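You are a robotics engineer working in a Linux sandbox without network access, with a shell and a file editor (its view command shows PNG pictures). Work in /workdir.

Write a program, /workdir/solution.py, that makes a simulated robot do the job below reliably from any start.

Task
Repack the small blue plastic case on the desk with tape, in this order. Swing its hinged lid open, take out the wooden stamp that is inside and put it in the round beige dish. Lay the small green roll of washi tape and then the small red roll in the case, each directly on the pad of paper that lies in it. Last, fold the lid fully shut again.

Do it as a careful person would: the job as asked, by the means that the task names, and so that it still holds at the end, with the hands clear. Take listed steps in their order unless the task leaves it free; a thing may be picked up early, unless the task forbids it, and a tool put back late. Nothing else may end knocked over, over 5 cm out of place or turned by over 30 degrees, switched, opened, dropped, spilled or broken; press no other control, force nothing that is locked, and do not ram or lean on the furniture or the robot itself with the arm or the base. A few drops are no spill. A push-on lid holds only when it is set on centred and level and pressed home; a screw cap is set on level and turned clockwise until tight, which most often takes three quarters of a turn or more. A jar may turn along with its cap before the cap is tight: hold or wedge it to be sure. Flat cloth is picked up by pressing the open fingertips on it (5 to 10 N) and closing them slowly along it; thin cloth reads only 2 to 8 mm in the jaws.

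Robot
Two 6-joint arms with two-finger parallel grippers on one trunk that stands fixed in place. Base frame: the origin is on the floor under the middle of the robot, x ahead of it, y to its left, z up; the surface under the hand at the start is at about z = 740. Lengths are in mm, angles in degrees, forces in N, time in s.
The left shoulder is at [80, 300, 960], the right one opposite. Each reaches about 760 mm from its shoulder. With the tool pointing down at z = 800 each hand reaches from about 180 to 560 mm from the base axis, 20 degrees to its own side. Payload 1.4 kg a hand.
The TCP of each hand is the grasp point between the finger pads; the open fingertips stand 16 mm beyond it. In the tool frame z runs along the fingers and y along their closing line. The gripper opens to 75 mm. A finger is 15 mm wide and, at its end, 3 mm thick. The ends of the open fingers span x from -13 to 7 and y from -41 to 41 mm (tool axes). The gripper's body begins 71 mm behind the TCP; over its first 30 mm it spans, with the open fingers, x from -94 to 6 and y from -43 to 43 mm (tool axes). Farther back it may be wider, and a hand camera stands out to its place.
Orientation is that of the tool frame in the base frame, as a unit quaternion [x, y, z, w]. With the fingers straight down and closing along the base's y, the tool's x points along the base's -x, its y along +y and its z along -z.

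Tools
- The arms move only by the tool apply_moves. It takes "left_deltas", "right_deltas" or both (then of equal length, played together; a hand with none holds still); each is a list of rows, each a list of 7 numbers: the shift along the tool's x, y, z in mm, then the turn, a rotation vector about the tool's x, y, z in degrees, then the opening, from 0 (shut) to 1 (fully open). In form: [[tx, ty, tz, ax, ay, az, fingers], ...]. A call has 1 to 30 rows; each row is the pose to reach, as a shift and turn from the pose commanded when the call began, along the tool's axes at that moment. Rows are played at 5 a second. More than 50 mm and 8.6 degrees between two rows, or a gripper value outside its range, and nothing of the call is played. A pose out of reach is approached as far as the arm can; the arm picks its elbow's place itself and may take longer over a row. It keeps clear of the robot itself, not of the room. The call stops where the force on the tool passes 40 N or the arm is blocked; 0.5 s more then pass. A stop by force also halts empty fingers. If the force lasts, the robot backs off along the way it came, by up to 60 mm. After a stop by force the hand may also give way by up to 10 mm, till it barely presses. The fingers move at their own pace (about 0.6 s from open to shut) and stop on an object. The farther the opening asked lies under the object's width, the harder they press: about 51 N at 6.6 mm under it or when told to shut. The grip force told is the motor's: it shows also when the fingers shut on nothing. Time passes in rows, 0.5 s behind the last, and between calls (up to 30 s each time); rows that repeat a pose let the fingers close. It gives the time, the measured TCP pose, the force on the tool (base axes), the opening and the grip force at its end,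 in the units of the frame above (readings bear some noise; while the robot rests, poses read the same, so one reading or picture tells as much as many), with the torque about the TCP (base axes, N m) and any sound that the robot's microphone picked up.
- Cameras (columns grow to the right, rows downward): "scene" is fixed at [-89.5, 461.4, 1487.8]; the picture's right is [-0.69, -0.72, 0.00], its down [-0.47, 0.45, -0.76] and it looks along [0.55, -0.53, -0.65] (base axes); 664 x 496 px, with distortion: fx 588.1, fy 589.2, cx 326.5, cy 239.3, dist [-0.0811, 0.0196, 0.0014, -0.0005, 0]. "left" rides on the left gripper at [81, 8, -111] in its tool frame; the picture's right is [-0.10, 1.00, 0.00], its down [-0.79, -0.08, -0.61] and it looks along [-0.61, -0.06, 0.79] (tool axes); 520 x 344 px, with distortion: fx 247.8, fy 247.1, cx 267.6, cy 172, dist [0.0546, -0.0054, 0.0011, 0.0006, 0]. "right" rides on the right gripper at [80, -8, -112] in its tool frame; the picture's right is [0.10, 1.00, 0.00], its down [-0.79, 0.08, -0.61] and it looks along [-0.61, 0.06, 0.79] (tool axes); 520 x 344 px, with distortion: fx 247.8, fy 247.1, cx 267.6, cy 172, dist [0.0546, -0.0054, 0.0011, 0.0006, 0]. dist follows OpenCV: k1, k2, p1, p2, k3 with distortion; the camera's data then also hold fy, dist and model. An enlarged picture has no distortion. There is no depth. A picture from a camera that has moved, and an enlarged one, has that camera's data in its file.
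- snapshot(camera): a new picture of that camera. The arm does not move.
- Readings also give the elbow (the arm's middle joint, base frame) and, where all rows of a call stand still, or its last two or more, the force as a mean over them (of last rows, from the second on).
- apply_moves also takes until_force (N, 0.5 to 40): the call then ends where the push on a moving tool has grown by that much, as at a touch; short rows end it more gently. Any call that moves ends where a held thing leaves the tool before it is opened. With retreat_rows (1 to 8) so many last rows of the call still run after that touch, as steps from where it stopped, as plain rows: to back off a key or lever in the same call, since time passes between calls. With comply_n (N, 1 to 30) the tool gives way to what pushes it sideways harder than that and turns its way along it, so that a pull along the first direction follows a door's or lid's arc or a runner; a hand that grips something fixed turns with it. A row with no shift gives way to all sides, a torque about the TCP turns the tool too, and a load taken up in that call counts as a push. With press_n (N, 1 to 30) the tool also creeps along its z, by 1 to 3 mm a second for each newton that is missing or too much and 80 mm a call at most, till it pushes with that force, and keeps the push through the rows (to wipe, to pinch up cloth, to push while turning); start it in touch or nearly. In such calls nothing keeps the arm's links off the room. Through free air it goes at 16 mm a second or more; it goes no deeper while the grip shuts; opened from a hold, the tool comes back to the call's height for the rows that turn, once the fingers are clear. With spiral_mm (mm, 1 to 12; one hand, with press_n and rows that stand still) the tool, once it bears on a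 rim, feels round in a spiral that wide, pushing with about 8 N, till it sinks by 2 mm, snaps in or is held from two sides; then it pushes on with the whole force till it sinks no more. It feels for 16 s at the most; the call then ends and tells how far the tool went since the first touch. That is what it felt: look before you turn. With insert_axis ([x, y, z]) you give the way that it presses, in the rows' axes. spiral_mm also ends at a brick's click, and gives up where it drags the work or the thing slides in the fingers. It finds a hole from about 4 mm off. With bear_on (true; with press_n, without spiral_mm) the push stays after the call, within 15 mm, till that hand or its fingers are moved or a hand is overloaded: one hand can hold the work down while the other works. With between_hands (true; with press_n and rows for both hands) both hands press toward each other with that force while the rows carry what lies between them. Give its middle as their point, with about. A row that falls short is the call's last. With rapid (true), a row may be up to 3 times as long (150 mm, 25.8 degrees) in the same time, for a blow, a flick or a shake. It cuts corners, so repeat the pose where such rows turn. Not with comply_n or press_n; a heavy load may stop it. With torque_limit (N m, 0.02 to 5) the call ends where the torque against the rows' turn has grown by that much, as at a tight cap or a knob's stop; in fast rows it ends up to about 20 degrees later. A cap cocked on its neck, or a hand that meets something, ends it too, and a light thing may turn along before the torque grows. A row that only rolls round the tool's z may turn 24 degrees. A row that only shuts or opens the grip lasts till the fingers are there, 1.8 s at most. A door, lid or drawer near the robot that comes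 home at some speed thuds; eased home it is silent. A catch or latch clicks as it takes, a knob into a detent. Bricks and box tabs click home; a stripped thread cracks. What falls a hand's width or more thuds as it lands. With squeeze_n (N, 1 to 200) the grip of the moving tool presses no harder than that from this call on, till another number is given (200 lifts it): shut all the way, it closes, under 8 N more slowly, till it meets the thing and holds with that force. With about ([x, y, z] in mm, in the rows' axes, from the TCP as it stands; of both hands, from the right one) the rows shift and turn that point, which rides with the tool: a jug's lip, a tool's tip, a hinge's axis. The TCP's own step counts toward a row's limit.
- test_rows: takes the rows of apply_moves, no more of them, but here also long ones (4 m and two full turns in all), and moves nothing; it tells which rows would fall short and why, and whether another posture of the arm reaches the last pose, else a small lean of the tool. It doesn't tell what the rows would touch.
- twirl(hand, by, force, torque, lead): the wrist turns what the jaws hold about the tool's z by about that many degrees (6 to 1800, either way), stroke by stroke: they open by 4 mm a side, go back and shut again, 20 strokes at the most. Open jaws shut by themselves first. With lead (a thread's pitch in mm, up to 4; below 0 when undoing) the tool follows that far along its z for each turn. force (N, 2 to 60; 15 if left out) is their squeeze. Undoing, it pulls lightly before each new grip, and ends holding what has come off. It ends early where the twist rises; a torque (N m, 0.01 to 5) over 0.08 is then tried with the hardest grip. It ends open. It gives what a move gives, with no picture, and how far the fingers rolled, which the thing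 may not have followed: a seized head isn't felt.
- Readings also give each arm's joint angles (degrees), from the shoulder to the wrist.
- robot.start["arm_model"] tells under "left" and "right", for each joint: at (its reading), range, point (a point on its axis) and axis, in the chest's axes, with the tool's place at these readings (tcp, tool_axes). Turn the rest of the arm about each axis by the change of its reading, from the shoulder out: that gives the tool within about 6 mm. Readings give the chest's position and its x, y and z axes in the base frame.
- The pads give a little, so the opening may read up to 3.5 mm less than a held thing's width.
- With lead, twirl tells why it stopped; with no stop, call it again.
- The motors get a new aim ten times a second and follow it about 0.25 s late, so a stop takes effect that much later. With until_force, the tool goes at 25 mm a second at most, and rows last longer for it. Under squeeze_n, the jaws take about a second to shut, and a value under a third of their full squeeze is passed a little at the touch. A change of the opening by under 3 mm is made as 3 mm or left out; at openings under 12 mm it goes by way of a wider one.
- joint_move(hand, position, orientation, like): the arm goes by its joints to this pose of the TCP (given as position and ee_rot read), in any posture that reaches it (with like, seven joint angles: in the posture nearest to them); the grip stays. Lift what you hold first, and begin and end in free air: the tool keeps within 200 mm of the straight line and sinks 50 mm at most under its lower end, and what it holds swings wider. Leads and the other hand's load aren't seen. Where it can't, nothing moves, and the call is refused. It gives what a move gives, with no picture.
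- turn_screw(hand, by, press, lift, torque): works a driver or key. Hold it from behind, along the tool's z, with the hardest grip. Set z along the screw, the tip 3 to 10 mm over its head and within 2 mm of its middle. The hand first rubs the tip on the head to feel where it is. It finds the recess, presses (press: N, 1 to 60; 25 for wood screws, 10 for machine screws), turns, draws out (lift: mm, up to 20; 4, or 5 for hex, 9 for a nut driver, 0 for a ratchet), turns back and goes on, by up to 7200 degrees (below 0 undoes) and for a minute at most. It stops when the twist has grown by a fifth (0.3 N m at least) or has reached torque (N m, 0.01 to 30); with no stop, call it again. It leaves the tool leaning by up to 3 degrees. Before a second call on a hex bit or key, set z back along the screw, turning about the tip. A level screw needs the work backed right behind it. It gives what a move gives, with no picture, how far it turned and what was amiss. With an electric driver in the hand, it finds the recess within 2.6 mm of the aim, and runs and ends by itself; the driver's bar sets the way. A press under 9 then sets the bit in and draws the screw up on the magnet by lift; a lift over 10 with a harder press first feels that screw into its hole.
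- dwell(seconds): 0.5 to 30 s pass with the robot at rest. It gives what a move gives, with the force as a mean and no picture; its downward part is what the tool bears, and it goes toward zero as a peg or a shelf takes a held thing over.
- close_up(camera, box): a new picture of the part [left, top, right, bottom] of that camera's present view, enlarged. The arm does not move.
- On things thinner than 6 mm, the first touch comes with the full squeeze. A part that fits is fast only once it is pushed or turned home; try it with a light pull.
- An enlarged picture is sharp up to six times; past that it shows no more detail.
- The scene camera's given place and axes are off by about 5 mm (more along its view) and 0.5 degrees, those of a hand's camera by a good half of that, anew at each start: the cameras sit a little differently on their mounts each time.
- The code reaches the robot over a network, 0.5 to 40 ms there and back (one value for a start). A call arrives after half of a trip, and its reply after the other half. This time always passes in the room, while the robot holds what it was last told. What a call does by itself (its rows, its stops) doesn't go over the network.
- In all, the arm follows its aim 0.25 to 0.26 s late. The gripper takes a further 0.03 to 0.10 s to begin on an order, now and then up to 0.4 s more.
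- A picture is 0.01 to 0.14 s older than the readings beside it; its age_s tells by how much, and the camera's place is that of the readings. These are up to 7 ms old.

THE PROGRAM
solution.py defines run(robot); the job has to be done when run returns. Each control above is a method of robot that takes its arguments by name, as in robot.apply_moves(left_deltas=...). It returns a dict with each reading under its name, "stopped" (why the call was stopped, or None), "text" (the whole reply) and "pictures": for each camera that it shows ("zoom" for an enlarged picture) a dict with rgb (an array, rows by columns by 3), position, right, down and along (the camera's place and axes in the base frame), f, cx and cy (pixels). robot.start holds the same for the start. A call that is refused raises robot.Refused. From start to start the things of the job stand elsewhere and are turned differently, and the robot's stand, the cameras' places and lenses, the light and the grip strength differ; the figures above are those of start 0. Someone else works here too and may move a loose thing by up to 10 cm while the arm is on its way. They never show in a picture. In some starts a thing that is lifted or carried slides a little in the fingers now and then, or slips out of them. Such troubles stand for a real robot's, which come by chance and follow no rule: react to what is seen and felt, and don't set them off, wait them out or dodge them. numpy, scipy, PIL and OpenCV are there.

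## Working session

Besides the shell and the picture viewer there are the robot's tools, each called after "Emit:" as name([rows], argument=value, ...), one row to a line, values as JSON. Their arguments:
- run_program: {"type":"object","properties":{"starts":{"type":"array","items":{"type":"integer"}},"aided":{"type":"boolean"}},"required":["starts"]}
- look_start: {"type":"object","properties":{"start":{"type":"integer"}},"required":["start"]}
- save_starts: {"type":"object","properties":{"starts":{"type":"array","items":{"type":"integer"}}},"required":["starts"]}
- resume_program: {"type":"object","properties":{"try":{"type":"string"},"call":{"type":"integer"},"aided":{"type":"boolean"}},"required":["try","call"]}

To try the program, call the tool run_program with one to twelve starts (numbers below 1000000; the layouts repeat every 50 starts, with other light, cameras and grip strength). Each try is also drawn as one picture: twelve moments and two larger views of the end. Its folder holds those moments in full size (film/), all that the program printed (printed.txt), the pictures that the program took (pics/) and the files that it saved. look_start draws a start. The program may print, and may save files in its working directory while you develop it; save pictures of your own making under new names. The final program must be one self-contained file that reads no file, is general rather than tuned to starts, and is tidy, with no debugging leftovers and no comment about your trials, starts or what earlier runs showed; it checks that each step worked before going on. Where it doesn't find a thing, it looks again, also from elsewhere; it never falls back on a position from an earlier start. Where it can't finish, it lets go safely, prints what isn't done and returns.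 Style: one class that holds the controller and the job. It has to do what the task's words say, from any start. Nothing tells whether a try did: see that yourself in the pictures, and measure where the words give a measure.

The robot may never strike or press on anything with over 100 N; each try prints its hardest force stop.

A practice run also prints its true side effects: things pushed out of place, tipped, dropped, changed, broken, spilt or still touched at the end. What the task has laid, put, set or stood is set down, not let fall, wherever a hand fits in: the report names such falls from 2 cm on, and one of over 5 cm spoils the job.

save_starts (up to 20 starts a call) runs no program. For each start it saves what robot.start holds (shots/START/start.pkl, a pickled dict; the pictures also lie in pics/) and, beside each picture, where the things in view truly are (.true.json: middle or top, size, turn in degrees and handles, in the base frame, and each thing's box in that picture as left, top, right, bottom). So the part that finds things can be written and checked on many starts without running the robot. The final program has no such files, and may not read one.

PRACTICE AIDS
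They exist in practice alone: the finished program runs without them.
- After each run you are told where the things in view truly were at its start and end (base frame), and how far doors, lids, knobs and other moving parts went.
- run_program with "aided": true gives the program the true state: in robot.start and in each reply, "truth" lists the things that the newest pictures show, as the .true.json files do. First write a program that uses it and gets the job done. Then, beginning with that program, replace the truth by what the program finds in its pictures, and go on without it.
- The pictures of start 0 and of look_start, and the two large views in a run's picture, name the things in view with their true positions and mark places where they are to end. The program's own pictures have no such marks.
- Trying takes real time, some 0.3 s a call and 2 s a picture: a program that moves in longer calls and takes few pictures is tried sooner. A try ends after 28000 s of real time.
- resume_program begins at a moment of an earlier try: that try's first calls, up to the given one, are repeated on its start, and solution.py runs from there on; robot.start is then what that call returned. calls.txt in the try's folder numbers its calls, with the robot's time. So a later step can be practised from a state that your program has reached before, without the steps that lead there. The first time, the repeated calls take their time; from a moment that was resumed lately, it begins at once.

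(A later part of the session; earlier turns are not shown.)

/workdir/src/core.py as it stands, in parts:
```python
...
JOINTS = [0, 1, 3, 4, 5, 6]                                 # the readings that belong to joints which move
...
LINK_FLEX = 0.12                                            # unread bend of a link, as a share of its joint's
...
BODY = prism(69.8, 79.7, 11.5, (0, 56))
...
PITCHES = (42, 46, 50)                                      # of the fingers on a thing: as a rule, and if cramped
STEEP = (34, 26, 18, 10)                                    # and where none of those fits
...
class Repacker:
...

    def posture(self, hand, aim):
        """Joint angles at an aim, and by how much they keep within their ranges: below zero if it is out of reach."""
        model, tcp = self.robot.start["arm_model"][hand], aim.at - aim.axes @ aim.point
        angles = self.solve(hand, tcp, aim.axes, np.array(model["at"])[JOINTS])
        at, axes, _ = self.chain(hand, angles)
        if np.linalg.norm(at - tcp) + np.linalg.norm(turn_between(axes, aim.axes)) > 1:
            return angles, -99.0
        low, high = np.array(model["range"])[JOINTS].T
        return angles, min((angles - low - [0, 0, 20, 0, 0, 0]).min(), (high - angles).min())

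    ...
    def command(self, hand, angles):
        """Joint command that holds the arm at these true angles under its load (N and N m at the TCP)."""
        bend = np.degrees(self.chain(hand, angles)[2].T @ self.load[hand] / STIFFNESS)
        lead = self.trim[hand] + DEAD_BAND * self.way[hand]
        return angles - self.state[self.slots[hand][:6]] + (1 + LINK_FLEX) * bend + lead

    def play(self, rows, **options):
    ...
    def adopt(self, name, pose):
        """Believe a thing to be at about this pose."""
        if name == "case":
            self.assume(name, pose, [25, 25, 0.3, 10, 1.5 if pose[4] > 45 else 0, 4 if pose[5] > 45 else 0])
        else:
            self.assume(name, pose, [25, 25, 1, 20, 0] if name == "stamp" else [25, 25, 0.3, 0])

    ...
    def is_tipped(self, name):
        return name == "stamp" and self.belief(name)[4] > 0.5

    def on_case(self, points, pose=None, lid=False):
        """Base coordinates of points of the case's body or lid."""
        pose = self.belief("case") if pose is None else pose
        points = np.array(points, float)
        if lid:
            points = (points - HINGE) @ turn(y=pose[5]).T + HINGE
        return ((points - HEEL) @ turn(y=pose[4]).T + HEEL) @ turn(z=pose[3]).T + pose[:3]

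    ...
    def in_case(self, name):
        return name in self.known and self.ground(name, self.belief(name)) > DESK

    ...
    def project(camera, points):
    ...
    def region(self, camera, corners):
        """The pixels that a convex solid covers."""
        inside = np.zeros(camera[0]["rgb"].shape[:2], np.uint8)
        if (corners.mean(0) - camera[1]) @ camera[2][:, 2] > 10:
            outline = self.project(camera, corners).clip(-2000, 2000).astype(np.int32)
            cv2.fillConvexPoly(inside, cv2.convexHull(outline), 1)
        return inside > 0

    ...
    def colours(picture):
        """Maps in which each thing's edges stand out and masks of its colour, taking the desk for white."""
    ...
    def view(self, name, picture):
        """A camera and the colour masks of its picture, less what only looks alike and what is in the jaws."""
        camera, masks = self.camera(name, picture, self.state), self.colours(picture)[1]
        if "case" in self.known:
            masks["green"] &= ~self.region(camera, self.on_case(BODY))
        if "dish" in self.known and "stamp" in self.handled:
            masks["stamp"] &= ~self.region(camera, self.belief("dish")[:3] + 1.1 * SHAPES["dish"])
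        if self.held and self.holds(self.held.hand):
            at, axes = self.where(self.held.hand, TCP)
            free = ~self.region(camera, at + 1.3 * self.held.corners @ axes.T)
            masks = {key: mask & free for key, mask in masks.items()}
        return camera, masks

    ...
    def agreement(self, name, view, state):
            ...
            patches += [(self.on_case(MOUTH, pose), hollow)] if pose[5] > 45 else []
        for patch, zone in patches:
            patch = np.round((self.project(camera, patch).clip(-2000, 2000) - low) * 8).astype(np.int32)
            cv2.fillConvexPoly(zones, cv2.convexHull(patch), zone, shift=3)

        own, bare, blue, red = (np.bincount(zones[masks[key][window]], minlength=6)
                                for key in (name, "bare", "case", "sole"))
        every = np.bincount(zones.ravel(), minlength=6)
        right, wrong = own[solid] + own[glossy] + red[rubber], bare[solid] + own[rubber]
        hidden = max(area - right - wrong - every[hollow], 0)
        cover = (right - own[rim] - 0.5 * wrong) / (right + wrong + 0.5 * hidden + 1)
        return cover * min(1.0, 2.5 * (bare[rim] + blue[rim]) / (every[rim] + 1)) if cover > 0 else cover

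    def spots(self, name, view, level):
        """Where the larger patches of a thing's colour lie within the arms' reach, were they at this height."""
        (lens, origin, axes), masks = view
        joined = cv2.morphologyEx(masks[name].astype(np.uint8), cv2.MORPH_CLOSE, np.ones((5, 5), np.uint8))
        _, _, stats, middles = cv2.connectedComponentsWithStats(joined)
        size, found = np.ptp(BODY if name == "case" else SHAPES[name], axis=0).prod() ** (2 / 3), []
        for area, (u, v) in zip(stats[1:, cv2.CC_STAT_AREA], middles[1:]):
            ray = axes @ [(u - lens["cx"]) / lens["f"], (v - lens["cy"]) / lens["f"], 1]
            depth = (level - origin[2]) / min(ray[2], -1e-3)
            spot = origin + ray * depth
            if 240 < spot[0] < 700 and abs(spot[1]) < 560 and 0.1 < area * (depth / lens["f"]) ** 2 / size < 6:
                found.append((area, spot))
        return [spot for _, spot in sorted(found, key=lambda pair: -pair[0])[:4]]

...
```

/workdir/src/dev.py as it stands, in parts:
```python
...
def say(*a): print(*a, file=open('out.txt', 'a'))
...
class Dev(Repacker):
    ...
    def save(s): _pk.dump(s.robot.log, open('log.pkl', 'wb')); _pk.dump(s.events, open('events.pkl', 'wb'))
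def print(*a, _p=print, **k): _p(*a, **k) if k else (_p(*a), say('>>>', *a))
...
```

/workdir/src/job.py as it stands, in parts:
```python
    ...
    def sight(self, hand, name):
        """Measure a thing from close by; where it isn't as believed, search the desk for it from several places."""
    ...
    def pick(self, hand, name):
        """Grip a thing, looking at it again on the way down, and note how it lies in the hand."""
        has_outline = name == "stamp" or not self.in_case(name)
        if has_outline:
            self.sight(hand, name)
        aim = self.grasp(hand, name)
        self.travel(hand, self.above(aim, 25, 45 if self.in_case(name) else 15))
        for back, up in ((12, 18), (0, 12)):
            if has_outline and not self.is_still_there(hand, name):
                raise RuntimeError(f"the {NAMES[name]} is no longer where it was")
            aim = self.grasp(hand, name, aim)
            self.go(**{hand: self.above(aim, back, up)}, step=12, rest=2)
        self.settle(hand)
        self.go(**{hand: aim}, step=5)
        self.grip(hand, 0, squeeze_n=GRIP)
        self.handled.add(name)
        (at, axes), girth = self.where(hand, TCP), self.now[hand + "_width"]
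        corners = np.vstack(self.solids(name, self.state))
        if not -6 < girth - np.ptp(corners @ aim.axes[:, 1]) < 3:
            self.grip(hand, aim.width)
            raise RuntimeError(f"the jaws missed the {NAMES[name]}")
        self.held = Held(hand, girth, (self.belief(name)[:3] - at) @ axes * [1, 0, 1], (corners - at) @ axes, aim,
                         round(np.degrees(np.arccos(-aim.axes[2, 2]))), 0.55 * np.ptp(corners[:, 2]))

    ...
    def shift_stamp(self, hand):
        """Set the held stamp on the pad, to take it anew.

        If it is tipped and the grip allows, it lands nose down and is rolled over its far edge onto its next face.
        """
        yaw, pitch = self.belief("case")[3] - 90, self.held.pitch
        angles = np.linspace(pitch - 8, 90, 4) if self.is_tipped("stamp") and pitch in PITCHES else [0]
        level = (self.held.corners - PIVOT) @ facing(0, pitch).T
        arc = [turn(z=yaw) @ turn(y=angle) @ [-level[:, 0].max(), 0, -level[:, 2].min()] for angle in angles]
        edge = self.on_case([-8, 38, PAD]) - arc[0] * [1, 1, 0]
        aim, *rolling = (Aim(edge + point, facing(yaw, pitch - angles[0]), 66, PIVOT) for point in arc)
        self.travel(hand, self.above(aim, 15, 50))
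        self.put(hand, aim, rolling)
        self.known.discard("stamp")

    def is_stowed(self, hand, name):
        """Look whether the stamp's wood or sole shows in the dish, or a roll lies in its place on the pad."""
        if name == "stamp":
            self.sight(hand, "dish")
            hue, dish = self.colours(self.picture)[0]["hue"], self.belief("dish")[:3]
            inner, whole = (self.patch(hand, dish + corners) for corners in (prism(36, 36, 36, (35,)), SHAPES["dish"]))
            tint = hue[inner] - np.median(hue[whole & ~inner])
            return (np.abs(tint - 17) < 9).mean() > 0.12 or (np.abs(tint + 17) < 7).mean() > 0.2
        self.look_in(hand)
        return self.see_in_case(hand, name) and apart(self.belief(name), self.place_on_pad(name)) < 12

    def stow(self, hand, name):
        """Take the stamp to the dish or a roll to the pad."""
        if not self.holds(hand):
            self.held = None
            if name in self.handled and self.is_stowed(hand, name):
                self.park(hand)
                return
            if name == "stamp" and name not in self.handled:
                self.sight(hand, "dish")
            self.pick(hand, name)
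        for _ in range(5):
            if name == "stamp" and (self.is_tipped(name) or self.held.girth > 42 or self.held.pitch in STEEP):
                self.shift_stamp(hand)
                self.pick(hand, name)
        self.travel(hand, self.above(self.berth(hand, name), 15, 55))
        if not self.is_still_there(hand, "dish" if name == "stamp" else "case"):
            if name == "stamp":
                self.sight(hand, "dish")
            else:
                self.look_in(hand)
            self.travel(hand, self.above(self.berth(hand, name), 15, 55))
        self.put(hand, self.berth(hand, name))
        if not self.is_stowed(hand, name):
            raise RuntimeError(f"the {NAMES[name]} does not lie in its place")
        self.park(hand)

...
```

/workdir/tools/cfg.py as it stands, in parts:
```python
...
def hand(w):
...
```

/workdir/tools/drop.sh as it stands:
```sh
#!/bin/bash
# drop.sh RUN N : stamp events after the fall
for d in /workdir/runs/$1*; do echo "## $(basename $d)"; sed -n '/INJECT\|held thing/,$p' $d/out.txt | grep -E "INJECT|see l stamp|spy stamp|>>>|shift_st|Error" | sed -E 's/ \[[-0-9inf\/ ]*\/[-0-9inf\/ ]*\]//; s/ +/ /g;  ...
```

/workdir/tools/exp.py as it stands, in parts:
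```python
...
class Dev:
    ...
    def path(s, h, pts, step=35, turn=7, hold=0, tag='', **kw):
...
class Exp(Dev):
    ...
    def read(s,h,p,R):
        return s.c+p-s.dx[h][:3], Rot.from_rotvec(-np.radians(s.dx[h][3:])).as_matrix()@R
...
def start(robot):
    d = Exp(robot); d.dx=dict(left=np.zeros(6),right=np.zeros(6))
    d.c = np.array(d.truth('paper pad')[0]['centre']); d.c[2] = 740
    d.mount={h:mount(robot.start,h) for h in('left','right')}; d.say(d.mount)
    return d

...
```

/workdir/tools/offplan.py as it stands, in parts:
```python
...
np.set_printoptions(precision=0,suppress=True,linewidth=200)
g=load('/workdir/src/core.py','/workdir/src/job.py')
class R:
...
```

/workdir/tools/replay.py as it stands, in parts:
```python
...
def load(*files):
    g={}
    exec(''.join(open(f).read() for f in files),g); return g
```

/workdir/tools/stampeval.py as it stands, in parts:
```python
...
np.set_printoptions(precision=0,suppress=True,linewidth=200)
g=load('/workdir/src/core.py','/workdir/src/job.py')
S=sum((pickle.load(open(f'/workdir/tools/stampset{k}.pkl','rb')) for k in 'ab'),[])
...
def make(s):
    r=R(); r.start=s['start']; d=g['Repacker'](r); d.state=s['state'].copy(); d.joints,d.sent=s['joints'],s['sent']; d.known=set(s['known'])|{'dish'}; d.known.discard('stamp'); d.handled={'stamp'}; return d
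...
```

View /workdir/view/s.jpg

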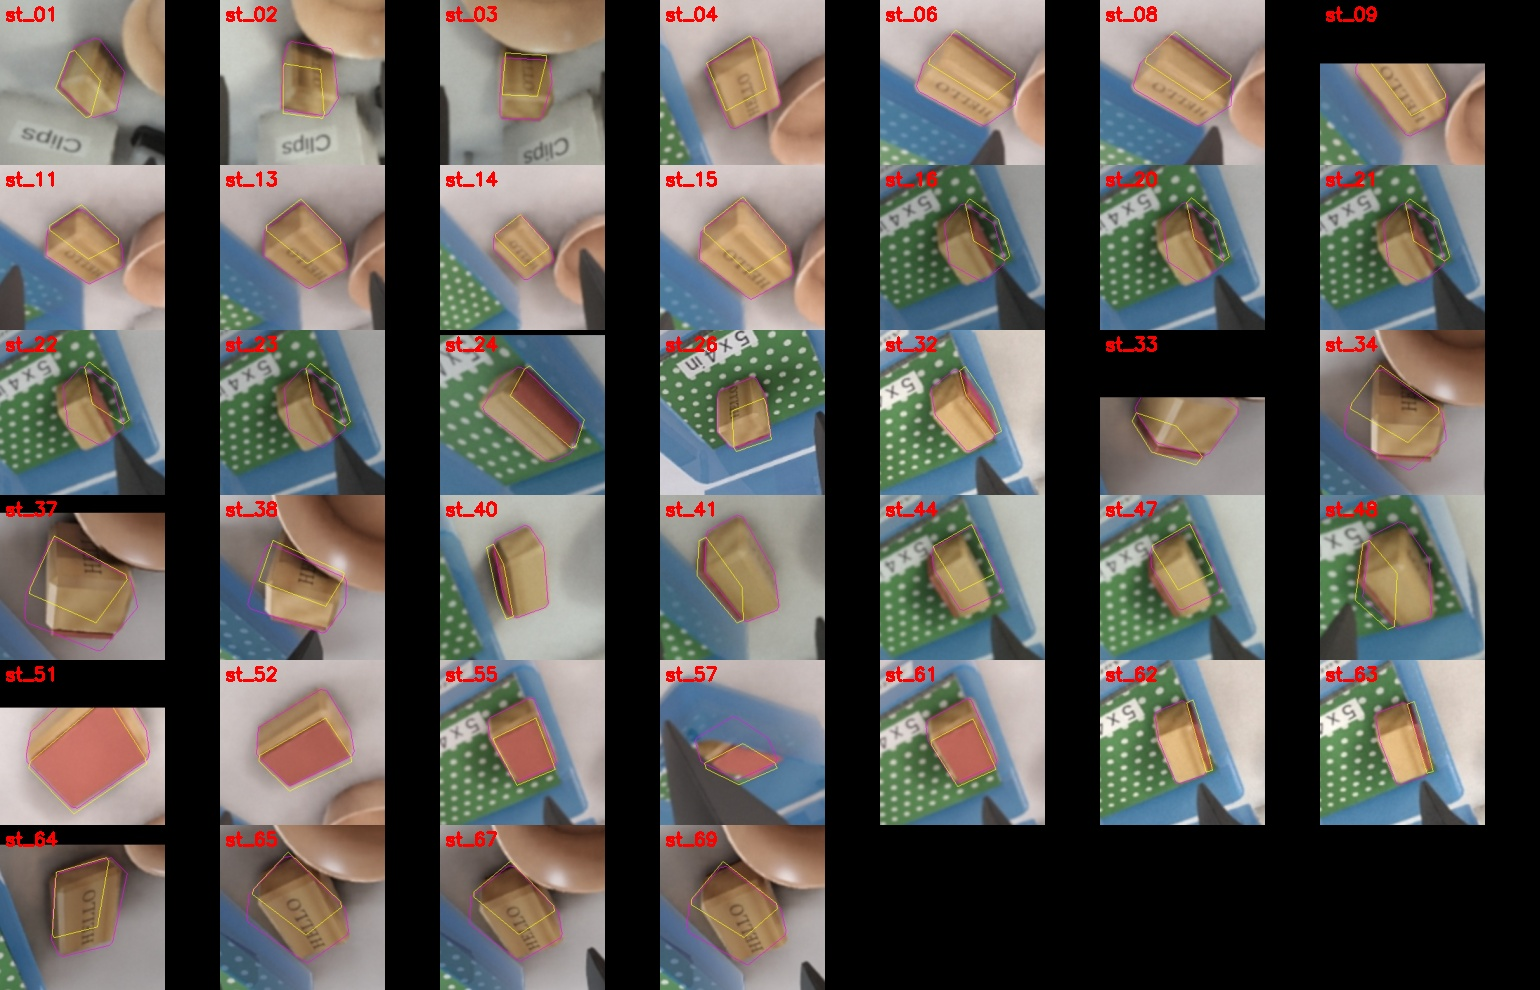

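```bash
cd /workdir; cp -r src keep/src_057; python - <<'E'
s=open('src/core.py').read()
s=s.replace('''            masks["green"] &= ~self.region(camera, self.on_case(BODY))
''','''            pad = masks["green"] & self.region(camera, self.on_case(BODY))
            masks["green"], masks["bare"] = masks["green"] & ~pad, masks["bare"] | pad
''')
open('src/core.py','w').write(s)
E
python tools/stampeval.py | grep -E "WRONG|^[0-9]+ [0-9]+$"; python - <<'E'
import sys; sys.path.insert(0,'/workdir/tools')
from stampeval import *
ims=[]
for i in (3,16,34,37,44,48,65):
    s=S[i]; d=make(s); cam,m=d.view('left',s['p']); maps=d.colours(s['p'])[0]
    im=np.zeros_like(s['p']['rgb'])
    im[maps['hand']>0]=(70,70,70)
    for k,c in (('bare',(255,255,255)),('case',(255,80,0)),('stamp',(0,200,255)),('sole',(0,0,255))): im[m[k]]=c
    im[m['stamp']&m['sole']]=(255,0,255)
    c=np.array(s['t']['centre'])+s['off']*[1,1,0]; x,y=d.project(cam,c[None])[0].astype(int)
    f=lambda a: cv2.resize(cv2.copyMakeBorder(a,70,70,70,70,0)[y:y+140,x:x+140],None,fx=1.6,fy=1.6,interpolation=0)
    ims.append(np.vstack([f(s['p']['rgb'][:,:,::-1].copy()),f(im)]))
cv2.imwrite('/workdir/view/s.jpg',np.hstack(ims))
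E
```

```text
3 056 80 127 p20 0.87 [ 14. -10.] [740. -42.   0.] true 1 -48.0 740.0 WRONG 0.4s
34 056 88 99 p19 0.71 [  9. -11.] [740.  15.   0.] true 1 138.0 740.0 WRONG 0.5s
37 056 88 109 p20 0.76 [ 14. -10.] [740.  27.   0.] true 1 138.0 740.0 WRONG 0.5s
38 056 88 117 p20 0.70 [ 14. -14.] [740.  36.   0.] true 1 138.0 740.0 WRONG 0.5s
57 057 81 137 p20 0.59 [  4. -11.] [756.  78.   3.] true 3 -176.0 756.0 WRONG 0.5s
34 39
```

View /workdir/view/s.jpg

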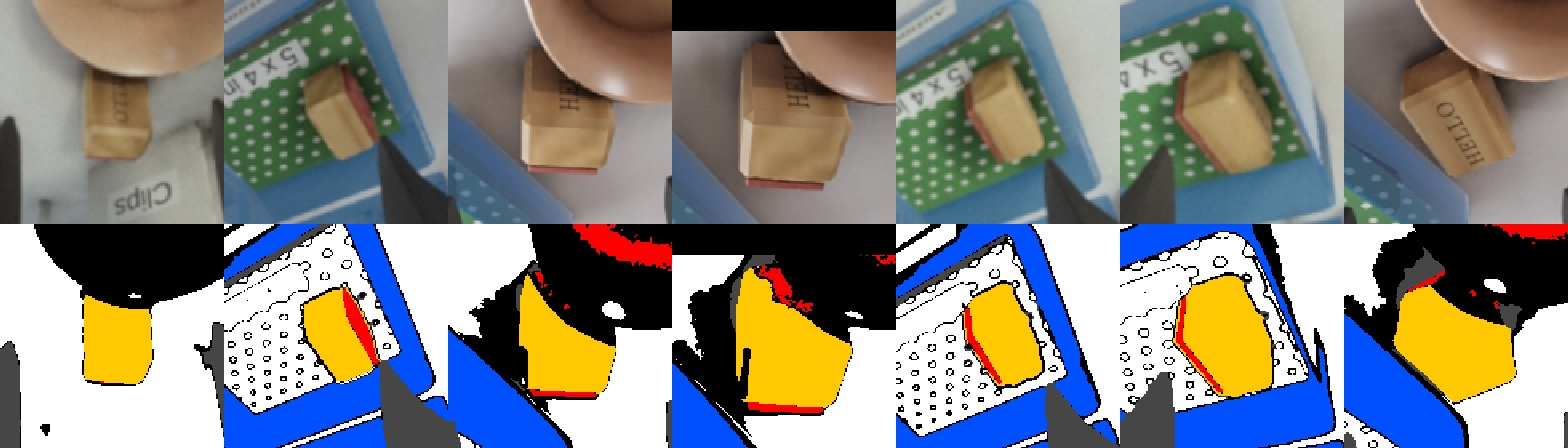

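```bash
cd /workdir; cp src/core.py /tmp/core0.py; for w in 1 3 6; do python - $w <<'E'
import sys
s=open('/tmp/core0.py').read()
s=s.replace('''        right, wrong = own[solid] + own[glossy] + red[rubber], bare[solid] + own[rubber]
''',f'''        right, wrong = own[solid] + own[glossy] + red[rubber], bare[solid] + own[rubber]
        if name == "stamp":
            wrong += {sys.argv[1]} * (red[solid] + red[rim])
''')
open('/workdir/src/core.py','w').write(s)
E
echo w $w; python tools/stampeval.py | grep -E "WRONG|^[0-9]+ [0-9]+$"; done; cp /tmp/core0.py src/core.py
```

```text
w 1
3 056 80 127 p20 0.87 [ 14. -10.] [740. -42.   0.] true 1 -48.0 740.0 WRONG 0.5s
38 056 88 117 p20 0.67 [ 14. -14.] [740.  36.   0.] true 1 138.0 740.0 WRONG 0.5s
57 057 81 137 p20 0.58 [  4. -10.] [756.  84.   3.] true 3 -176.0 756.0 WRONG 0.6s
36 39
w 3
3 056 80 127 p20 0.86 [ 14. -10.] [740. -42.   0.] true 1 -48.0 740.0 WRONG 0.5s
37 056 88 109 p20 0.71 [ 10. -10.] [740. -42.   2.] true 1 138.0 740.0 WRONG 0.5s
38 056 88 117 p20 0.63 [ 14. -15.] [740.  36.   0.] true 1 138.0 740.0 WRONG 0.5s
64 057 88 98 p14 0.69 [-4. -7.] [740. -12.   1.] true 0 170.0 740.0 WRONG 0.8s
35 39
w 6
3 056 80 127 p20 0.86 [ 14. -10.] [740. -42.   0.] true 1 -48.0 740.0 WRONG 0.5s
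34 056 88 99 p19 0.67 [ 9. -9.] [740. -42.   2.] true 1 138.0 740.0 WRONG 0.5s
37 056 88 109 p20 0.63 [ 10. -10.] [740. -42.   2.] true 1 138.0 740.0 WRONG 0.5s
38 056 88 117 p20 0.65 [ 13. -11.] [740. -45.   2.] true 1 138.0 740.0 WRONG 0.5s
64 057 88 98 p14 0.69 [-4. -7.] [740. -12.   1.] true 0 170.0 740.0 WRONG 0.7s
34 39
```

```bash
cd /workdir; python - <<'E'
s=open('src/core.py').read()
def rep(a,b):
    global s
    assert s.count(a)==1,(s.count(a),a)
    s=s.replace(a,b)
rep('''    def posture(self, hand, aim):
        """Joint angles at an aim, and by how much they keep within their ranges: below zero if it is out of reach."""
''','''    def ranges(self, hand):
        """The least and the greatest angles that the joints are told to take."""
        return np.array(self.robot.start["arm_model"][hand]["range"])[JOINTS].T + [[1.5], [-1.5]]

    def posture(self, hand, aim):
        """Joint angles at an aim, and by how much they keep within their ranges: below zero if it is out of reach."""
''')
rep('''        low, high = np.array(model["range"])[JOINTS].T
        return angles, min(''','''        low, high = self.ranges(hand) + self.state[self.slots[hand][:6]]
        return angles, min(''')
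rep('''        return angles - self.state[self.slots[hand][:6]] + (1 + LINK_FLEX) * bend + lead
''','''        return np.clip(angles - self.state[self.slots[hand][:6]] + (1 + LINK_FLEX) * bend + lead, *self.ranges(hand))
''')
rep('''        """Where the larger patches of a thing's colour lie within the arms' reach, were they at this height."""
''','''        """Where the larger patches of a thing's colour lie on the open desk, were they at this height."""
''')
rep('''        for area, (u, v) in zip(stats[1:, cv2.CC_STAT_AREA], middles[1:]):
''','''        near, far = (240, 700) if self.anchor is None else self.anchor[0] + [-150, 180]
        for area, (u, v) in zip(stats[1:, cv2.CC_STAT_AREA], middles[1:]):
''')
rep("if 240 < spot[0] < 700 and","if near < spot[0] < far and")
open('src/core.py','w').write(s)
s=open('src/job.py').read()
rep('''        """Grip a thing, looking at it again on the way down, and note how it lies in the hand."""
        has_outline = name == "stamp" or not self.in_case(name)
        if has_outline:
            self.sight(hand, name)
''','''        """Grip a thing and note how it lies in the hand. If nothing hides it, it is seen again on the way down."""
        if name == "stamp" or not self.in_case(name):
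            self.sight(hand, name)
        in_view = name not in self.handled if name == "stamp" else not self.in_case(name)
''')
rep("            if has_outline and not self.is_still_there","            if in_view and not self.is_still_there")
rep('''            if name == "stamp" and (self.is_tipped(name) or self.held.girth > 42 or self.held.pitch in STEEP):
''','''            if name == "stamp" and not self.is_fit_for_dish():
''')
rep('''    def is_stowed(self, hand, name):
''','''    def is_fit_for_dish(self):
        """Whether the held stamp was taken upright from the pad, where that shows best, and by its long sides."""
        return self.in_case("stamp") and not self.is_tipped("stamp") and self.held.girth < 42

    def is_stowed(self, hand, name):
''')
open('src/job.py','w').write(s)
E
grep -n "STEEP" src/*.py; python tools/offplan.py | head -8
```

```text
src/core.py:109:STEEP = (34, 26, 18, 10)                                    # and where none of those fits
src/job.py:378:        for pitches, heading in product((PITCHES[::-1] if self.is_tipped(name) else PITCHES, STEEP),
0 [410, 20] h   0 p42 r 12 m 59 | h -10 p42 r 32 m 19 | h  40 p42 r 33 m 22 | h  20 p42 r  8 m 61 | h   0 p42 r 20 m 54 | h -10 p42 r 13 m 52
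1 [460, 20] h   0 p42 r 12 m 62 | h -10 p42 r 25 m 31 | h  10 p42 r 43 m 20 | h  20 p42 r  8 m 69 | h  10 p42 r 46 m 59 | h -10 p42 r 13 m 54
2 [410, 20] h   0 p42 r 12 m 59 | h -20 p42 r 41 m 37 | h  60 p42 r 24 m 19 | h  20 p42 r  8 m 61 | h  70 p42 r 25 m 54 | h -10 p42 r 13 m 52
3 [460, 20] h   0 p42 r 12 m 62 | h -20 p42 r 47 m 27 | h  10 p42 r 63 m 26 | h  20 p42 r  8 m 69 | h  20 p42 r 53 m 50 | h -10 p42 r 13 m 54
4 [510, -30] h   0 p42 r 12 m 46 | h -20 p42 r 43 m 61 | h   0 p42 r 96 m 40 | h  20 p42 r  8 m 71 | h -10 p42 r 62 m 69 | h -10 p42 r 13 m 58
5 [460, 70] h   0 p42 r 12 m 65 | h -10 p42 r 25 m 17 | h  60 p42 r 27 m 49 | h  20 p42 r  8 m 66 | h  30 p42 r 23 m 18 | h -10 p42 r 13 m 52
6 [510, -30] h   0 p42 r 12 m 46 | h -20 p42 r 42 m 48 | h  10 p42 r 29 m 65 | h  20 p42 r  8 m 71 | h  10 p42 r 63 m 25 | h -10 p42 r 13 m 58
7 [460, -30] h   0 p42 r 12 m 59 | h   0 p42 r 23 m 15 | h   0 p42 r 76 m 27 | h  20 p42 r  8 m 60 | h   0 p42 r 30 m 65 | h -10 p42 r 13 m 56
```

```bash
cd /workdir; python - <<'E'
def rep(a,b):
    global s
    assert s.count(a)==1,(s.count(a),a)
    s=s.replace(a,b)
s=open('src/job.py').read()
rep('''        """Whether the held stamp was taken upright from the pad, where that shows best, and by its long sides."""
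        return self.in_case("stamp") and not self.is_tipped("stamp") and self.held.girth < 42
''','''        """Whether the held stamp stood upright on the pad, where that shows best, and is held as usual."""
        upright = self.in_case("stamp") and not self.is_tipped("stamp")
        return upright and self.held.girth < 42 and self.held.pitch in PITCHES
''')
rep('''        self.known.discard("stamp")

''','''        self.adopt("stamp", [*edge, yaw, 0])

''')
open('src/job.py','w').write(s)
E
cat > src/faults3.py <<'E'

class Stop(BaseException): pass
class Faulty(Dev):
    used = False
    def pick(s, hand, name):
        super().pick(hand, name)
        if name == 'stamp' and not s.used:
            s.used = True
            say('INJECT roll'); s.state[s.slots['stamp'][4]] = 1
    def stow(s, hand, name):
        if name != 'stamp': raise Stop()
        super().stow(hand, name)
def run(robot):
    d = Faulty(robot)
    try: d.run()
    except Stop: pass
    except Exception: say(_tb.format_exc()[-700:])
    finally: d.save()
E
cat src/core.py src/job.py src/dev.py src/faults3.py > solution.py; python -c "import solution"
```

```text
(no output)
```

Emit:
run_program(starts=[82,83], aided=true)

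```text
start 82: the program ran to its end; ended at 236 s after 121 calls; force stops 0; side effects: none; picture: runs/058_start82/film.png
truly, at the start (base frame, mm): autumn leaves project case lid middle [459.0, 70.0, 798.0], turned to -0.0 degrees (shut 0.0, open 170.0); rubber stamp middle [460.0, 70.0, 771.0], turned -180.0 degrees; sorting dish middle [386.0, 374.0, 758.0], turned -3.0 degrees; washi tape middle [381.0, -151.0, 747.0], turned -48.0 degrees; paper pad middle [460.0, 70.0, 750.0], turned -90.0 degrees; washi tape middle [481.0, -243.0, 747.0], turned 5.0 degrees; class card middle [400.0, -330.0, 741.0], turned -180.0 degrees; sequin packet middle [536.0, 485.0, 875.0], turned 179.0 degrees; sequin packet middle [532.0, 487.0, 846.0], turned 180.0 degrees; sequin packet middle [536.0, 486.0, 817.0], turned 178.0 degrees; basket middle [535.0, 490.0, 802.0], turned -90.0 degrees; sequin packet middle [531.0, 493.0, 788.0], turned -179.0 degrees; stapler arm middle [635.0, 339.0, 781.0], turned to -0.0 degrees (shut 0.0, open 9.0); sequin packet middle [532.0, 489.0, 759.0], turned -178.0 degrees; coloured pencil middle [648.0, 214.0, 910.0], turned -176.0 degrees; project case middle [460.0, 70.0, 768.0], turned -90.0 degrees
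truly, at the end (base frame, mm): autumn leaves project case lid middle [532.0, 77.0, 870.0], turned to 93.1 degrees (shut 0.0, open 170.0); rubber stamp middle [388.0, 377.0, 760.0], turned -167.0 degrees; sorting dish middle [390.0, 376.0, 758.0], turned -4.0 degrees; washi tape middle [381.0, -151.0, 747.0], turned -48.0 degrees; paper pad middle [466.0, 74.0, 750.0], turned -88.0 degrees; washi tape middle [481.0, -243.0, 747.0], turned 5.0 degrees; sequin packet middle [536.0, 485.0, 875.0], turned 179.0 degrees; sequin packet middle [532.0, 487.0, 846.0], turned 180.0 degrees; class card middle [400.0, -330.0, 741.0], turned -180.0 degrees; sequin packet middle [536.0, 486.0, 817.0], turned 178.0 degrees; basket middle [535.0, 490.0, 802.0], turned -90.0 degrees; sequin packet middle [531.0, 493.0, 788.0], turned -179.0 degrees; sequin packet middle [532.0, 489.0, 759.0], turned -178.0 degrees; gel pen middle [655.0, -109.0, 979.0], turned -31.0 degrees; gel pen middle [670.0, -218.0, 1006.0], turned 180.0 degrees; gel pen middle [667.0, -140.0, 1006.0], turned -177.0 degrees
truly, parts that move: autumn leaves project case lid turns from 0 (shut) to 170 (open) degrees: -0 at the start, -0 to 105.2 on the way, 93.1 at the end; stapler arm turns from 0 (shut) to 9 (open) degrees: -0 at the start, -0 to -0 on the way, -0 at the end

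start 83: the program ran to its end; ended at 231 s after 115 calls; force stops 0; side effects: none; picture: runs/058_start83/film.png
truly, at the start (base frame, mm): autumn leaves project case lid middle [509.0, 70.0, 798.0], turned to -0.0 degrees (shut 0.0, open 170.0); rubber stamp middle [510.0, 70.0, 771.0], turned -180.0 degrees; sorting dish middle [455.0, 302.0, 758.0], turned -19.0 degrees; washi tape middle [473.0, -218.0, 747.0], turned -145.0 degrees; paper pad middle [510.0, 70.0, 750.0], turned -90.0 degrees; washi tape middle [612.0, -305.0, 747.0], turned -162.0 degrees; class card middle [450.0, -330.0, 741.0], turned -180.0 degrees; sequin packet middle [586.0, 485.0, 875.0], turned 179.0 degrees; sequin packet middle [582.0, 487.0, 846.0], turned 180.0 degrees; sequin packet middle [586.0, 486.0, 817.0], turned 178.0 degrees; basket middle [585.0, 490.0, 802.0], turned -90.0 degrees; sequin packet middle [581.0, 493.0, 788.0], turned -179.0 degrees; project case middle [510.0, 70.0, 768.0], turned -90.0 degrees; sequin packet middle [582.0, 489.0, 759.0], turned -178.0 degrees; stapler arm middle [685.0, 339.0, 781.0], turned to -0.0 degrees (shut 0.0, open 9.0); coloured pencil middle [698.0, 214.0, 910.0], turned -176.0 degrees
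truly, at the end (base frame, mm): autumn leaves project case lid middle [553.0, 68.0, 870.0], turned to 92.7 degrees (shut 0.0, open 170.0); rubber stamp middle [457.0, 303.0, 760.0], turned 179.0 degrees; sorting dish middle [457.0, 302.0, 758.0], turned -20.0 degrees; washi tape middle [473.0, -218.0, 747.0], turned -145.0 degrees; paper pad middle [487.0, 72.0, 750.0], turned -93.0 degrees; washi tape middle [612.0, -305.0, 747.0], turned -162.0 degrees; sequin packet middle [586.0, 485.0, 875.0], turned 179.0 degrees; sequin packet middle [582.0, 487.0, 846.0], turned 180.0 degrees; class card middle [450.0, -330.0, 741.0], turned -180.0 degrees; sequin packet middle [586.0, 486.0, 817.0], turned 178.0 degrees; basket middle [585.0, 490.0, 802.0], turned -90.0 degrees; sequin packet middle [581.0, 493.0, 788.0], turned -179.0 degrees; sequin packet middle [582.0, 489.0, 759.0], turned -178.0 degrees; gel pen middle [705.0, -109.0, 979.0], turned -31.0 degrees; stapler arm middle [685.0, 339.0, 781.0], turned to -0.0 degrees (shut 0.0, open 9.0); coloured pencil middle [698.0, 214.0, 910.0], turned -176.0 degrees
truly, parts that move: autumn leaves project case lid turns from 0 (shut) to 170 (open) degrees: -0 at the start, -0 to 106.5 on the way, 92.7 at the end; stapler arm turns from 0 (shut) to 9 (open) degrees: -0 at the start, -0 to -0 on the way, -0 at the end
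```

```bash
cd /workdir; tools/drop.sh 058 30; sed -n '/INJECT/,$p' runs/058_start82/out.txt | cut -c1-170 | head -50
```

```text
## 058_start82
INJECT roll
== shift_stamp left
#101 ok 0.96>0.96 [442 91 756 -89 0] d [-6 -14 0] yaw 93 tilt 0
## 058_start83
INJECT roll
== shift_stamp left
#97 ok 0.95>0.96 [481 107 756 -91 0] d [6 -0 -0] yaw 89 tilt 0
INJECT roll
== shift_stamp left
  #88 176.6 l tcp [438.5  99.1 856.8] err [-1.7 -2.  -0.6] defl 4 F [-5.7, 1.6, -0.2] w 35.5 15.3
== put left
  #89 178.1 l tcp [437.9  99.3 810.4] err [-2.4  0.3 -2.2] defl 4 F [-0.8, -0.4, 0.7] w 35.5 15.4
  #90 179.0 l tcp [437.3  99.7 809.6] err [-3.   0.7 -3. ] defl 3 F [-3.9, 1.1, 0.0] w 35.5 15.5
  #91 180.0 l tcp [441.4  98.9 813. ] err [ 1.2 -0.1  0.5] defl 2 F [-4.3, 1.1, 1.1] w 35.5 14.6
  #92 181.3 l tcp [441.3  98.7 804. ] err [ 1.1 -0.3 -0.6] defl 5 F [-1.1, -0.5, 0.3] w 35.5 15.0
  #93 182.7 l tcp [442.9  98.5 798.6] err [ 2.6 -0.5  0. ] defl 6 F [1.2, -0.8, 1.5] w 35.5 15.3
  #94 184.4 l tcp [448.6  95.  796.1] err [ 8.3 -4.   3.5] defl 16 F [-2.5, 0.2, 2.2] w 35.5 15.8
  #95 188.0 l tcp [441.2  72.7 791. ] err [1.1 3.6 5.4] defl 8 F [-2.6, 3.6, 1.5] w 35.5 15.4
  #96 190.2 l tcp [441.6  73.6 791.7] err [1.6 4.5 6. ] defl 9 F [-0.5, 0.2, -0.4] w 65.6 0.1
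  #97 191.9 l tcp [439.6 101.7 819.1] err [-0.6  2.  -3.4] defl 6 F [3.7, -2.7, -0.8] w 65.6 0.1
  #98 193.3 l tcp [441.3 101.8 876.4] err [ 1.   0.1 -1. ] defl 7 F [-0.2, -0.3, -1.7] w 65.6 0.1
== pick left stamp
== sight left stamp
  #99 197.5 l tcp [388.4  87.8 888.7] err [-1.2  0.5 -1.9] defl 4 F [1.5, -0.4, -1.2] w 74.6 0.0
#100 see l case ok 0.97>0.98 [163/163 163/163 163/163 163/163 163/163 163/163 169/169 169/169 169/169 93/95 99/106 169/170 93/95] [447.8  60.2 740.   -0.3  -0.   91.1] dp
#101 see l stamp ok 0.96>0.96 [34/34 34/34 34/34 34/34 34/34 34/34] [442.4  91.1 756.1 -89.6   0. ] d [ -6.6 -14.9   0.1] yaw 93.0 tilt 0
  #102 204.2 l tcp [441.  112.2 840.8] err [-1.2  0.4 -2.9] defl 2 F [-4.2, -0.1, -0.1] w 74.6 0.1
  #103 205.9 l tcp [439.5 104.5 805.5] err [-2.8  1.4 -1.6] defl 5 F [1.4, 0.6, 1.9] w 55.7 0.0
  #104 207.3 l tcp [438.2  95.5 788.9] err [-4.1  0.4 -3.2] defl 4 F [-0.1, 0.4, 1.7] w 55.7 0.1
  #105 208.2 l tcp [440.2  95.3 790.4] err [-2.1  0.2 -1.7] defl 3 F [-5.7, 0.7, 1.5] w 55.7 0.0
  #106 209.2 l tcp [443.6  94.5 792.6] err [ 1.3 -0.6  0.5] defl 7 F [-3.7, 0.3, -0.8] w 55.7 0.0
  #107 210.5 l tcp [451.   92.8 787.5] err [ 8.7 -2.3  7.4] defl 15 F [-0.7, 0.2, 3.1] w 55.7 0.0
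  #108 213.1 l tcp [451.   92.7 787.5] err [ 8.7 -2.4  7.4] defl 15 F [-1.9, 1.2, 3.4] w 35.8 14.4
  #109 218.9 l tcp [379.8 365.5 837.7] err [-2.1  0.4 -4.5] defl 2 F [-0.5, -0.9, 1.9] w 35.8 14.7
#110 see l dish ok 0.72>0.71 [43/44 43/44 43/44 43/44 44/44 44/44] [393.8 366.7 739.9   0. ] d [ 7.8 -7.3 -0.1] yaw -3.0 tilt 0
== put left
  #111 220.9 l tcp [388.8 367.1 792.2] err [-3.8  0.7 -3.8] defl 1 F [0.2, 0.7, 2.5] w 35.8 14.5
  #112 221.8 l tcp [392.8 367.5 794.8] err [ 0.2  1.  -1.3] defl 10 F [0.3, 0.0, -2.0] w 35.8 14.8
  #113 223.2 l tcp [391.4 368.1 787. ] err [-1.2  1.6 -1.1] defl 3 F [-0.3, 0.5, 1.3] w 35.8 14.6
  #114 224.5 l tcp [387.1 366.  777.5] err [-5.6 -0.5 -4.6] defl 2 F [-2.1, -0.3, 0.2] w 35.8 14.4
  #115 226.3 l tcp [392.3 366.3 776.7] err [-0.3 -0.1  0.7] defl 12 F [-2.1, 0.2, 5.4] w 35.5 15.4
  #116 227.6 l tcp [387.9 365.6 770.7] err [-4.8 -0.8 -5.4] defl 6 F [0.3, 0.3, 1.0] w 47.7 0.1
  #117 229.2 l tcp [391.3 365.3 805.5] err [ 1.9 -0.6  0.7] defl 5 F [-0.2, 0.9, -3.0] w 47.7 0.0
  #118 230.5 l tcp [380.6 366.4 858.6] err [1.1 2.3 2.7] defl 4 F [0.2, -1.3, -3.0] w 47.7 0.1
== sight left dish
  #119 232.8 l tcp [377.2 362.8 833. ] err [-2.1  0.1 -2. ] defl 3 F [-2.5, 1.0, 0.3] w 74.6 0.1
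#120 see l dish ok 0.92>0.90 [59/59 58/58 59/59 59/59 59/59 59/59] [394.1 366.2 739.9   0. ] d [ 4.1 -9.8 -0.1] yaw -4.0 tilt 0
  #121 235.5 l tcp [379.3 325.  921.6] err [-3.3  1.3 -4.1] defl 5 F [-4.0, 0.0, -0.9] w 74.6 0.0
```

```bash
cd /workdir; ls runs/058_start82/film | head -20; sed -n '/INJECT/,$p' runs/058_start83/out.txt | cut -c1-130 | head -22; python - <<'E'
import pickle
L=pickle.load(open('runs/058_start82/log.pkl','rb'))
for i in (92,93,94,95,106,107): 
    r=L[i][2]; print(i,r['left_joint angles'],r['left_position'],r['left_moment'],list(r.get('pictures',{})), [l for l in r['text'].split('\n') if not l.startswith(('left_','right_','chest','t:'))])
E
```

```text
00_0s.png
01_1s.png
02_18s.png
03_39s.png
04_55s.png
05_77s.png
06_91s.png
07_116s.png
08_144s.png
09_177s.png
10_211s.png
11_236s.png
INJECT roll
== shift_stamp left
  #86 176.0 l tcp [476.  112.7 855.8] err [-2.4 -0.8 -0.8] defl 4 F [-6.4, 2.9, -1.2] w 35.7 15.0
== put left
  #87 177.6 l tcp [477.5 111.3 810.9] err [-0.7 -0.2 -0.9] defl 6 F [0.0, -0.8, 0.5] w 35.7 14.8
  #88 178.9 l tcp [478.  111.5 802.8] err [-0.2  0.1 -1. ] defl 6 F [-0.3, 0.1, 1.4] w 35.7 14.7
  #89 180.3 l tcp [479.4 110.9 799. ] err [ 1.1 -0.5  1.2] defl 9 F [0.0, -0.1, 2.0] w 35.7 15.3
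  #90 182.0 l tcp [484.6 108.  797.5] err [ 6.4 -3.5  5.7] defl 18 F [-1.2, 0.0, 2.8] w 35.7 14.8
  #91 185.6 l tcp [480.3  85.2 789.9] err [3.1 0.  5.7] defl 9 F [-5.3, 3.2, 1.2] w 35.7 14.9
  #92 187.1 l tcp [481.3  84.6 789.6] err [ 4.  -0.6  5.5] defl 9 F [-4.1, 3.1, 1.2] w 65.5 0.1
  #93 188.9 l tcp [477.2 113.7 818.8] err [-1.1  1.6 -2.9] defl 6 F [5.6, -2.5, -1.7] w 65.5 0.1
  #94 190.2 l tcp [478.9 115.  875.2] err [ 0.6  0.8 -1.4] defl 8 F [0.0, -0.3, -2.0] w 65.5 0.2
== pick left stamp
== sight left stamp
  #95 194.4 l tcp [427.1 100.9 888. ] err [-0.2 -0.4 -2.6] defl 5 F [5.6, -2.2, -0.2] w 74.5 0.0
#96 see l case ok 0.97>0.98 [176/176 176/176 176/176 176/176 176/176 176/176 128/132 189/190 189/190 102/105 127/131 128/132 189/1
#97 see l stamp ok 0.95>0.96 [36/36 36/36 37/37 36/36 28/28 36/36] [481.4 107.8 756.  -91.6   0. ] d [ 6.4 -0.2 -0. ] yaw 89.0 til
  #98 201.4 l tcp [481.1 128.6 844.3] err [-0.9  0.1  0.7] defl 3 F [-4.7, -0.2, 1.2] w 74.5 0.0
  #99 203.1 l tcp [480.4 120.2 806. ] err [-1.4  0.5 -0.8] defl 6 F [-5.4, 1.2, 2.2] w 55.7 0.0
  #100 204.5 l tcp [481.4 112.5 793.3] err [-0.2  0.7  1.4] defl 9 F [-0.2, 0.3, 1.8] w 55.7 0.2
  #101 205.8 l tcp [484.8 111.5 784.1] err [ 3.3 -0.3  4.1] defl 12 F [0.6, 0.8, 2.2] w 55.7 0.0
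  #102 208.4 l tcp [485.5 111.9 783.2] err [3.9 0.1 3.3] defl 12 F [-1.4, 0.7, 2.2] w 35.7 14.7
92 [28.0, 44.5, 0.0, 82.8, 48.9, 83.6, -58.3] [447.4, 114.8, 803.3] [-0.02, 0.04, 0.0] [] ["left joints allow a turn about the tool's z of: [60.0, -180.0]"]
93 [28.0, 45.0, 0.0, 83.2, 47.9, 83.6, -58.4] [448.8, 114.7, 797.8] [-0.02, 0.03, -0.02] [] ["left joints allow a turn about the tool's z of: [60.0, -180.0]"]
94 [28.0, 45.1, 0.0, 83.9, 45.4, 83.6, -58.3] [453.8, 111.8, 794.5] [-0.04, -0.07, -0.04] [] ["left joints allow a turn about the tool's z of: [60.0, -180.0]"]
95 [31.1, 48.8, 0.0, 78.2, 49.1, 84.2, -55.1] [448.3, 88.0, 789.9] [0.01, 0.09, 0.0] [] ["left joints allow a turn about the tool's z of: [60.0, -180.0]"]
106 [16.3, 37.6, 0.0, 103.3, 22.8, 51.0, -63.8] [449.4, 109.3, 792.0] [0.01, -0.09, 0.03] [] ["left joints allow a turn about the tool's z of: [50.0, -190.0]"]
107 [16.2, 38.7, 0.0, 103.9, 19.4, 51.0, -63.8] [455.3, 108.2, 784.7] [-0.06, -0.06, 0.0] [] ["left joints allow a turn about the tool's z of: [50.0, -190.0]"]
```

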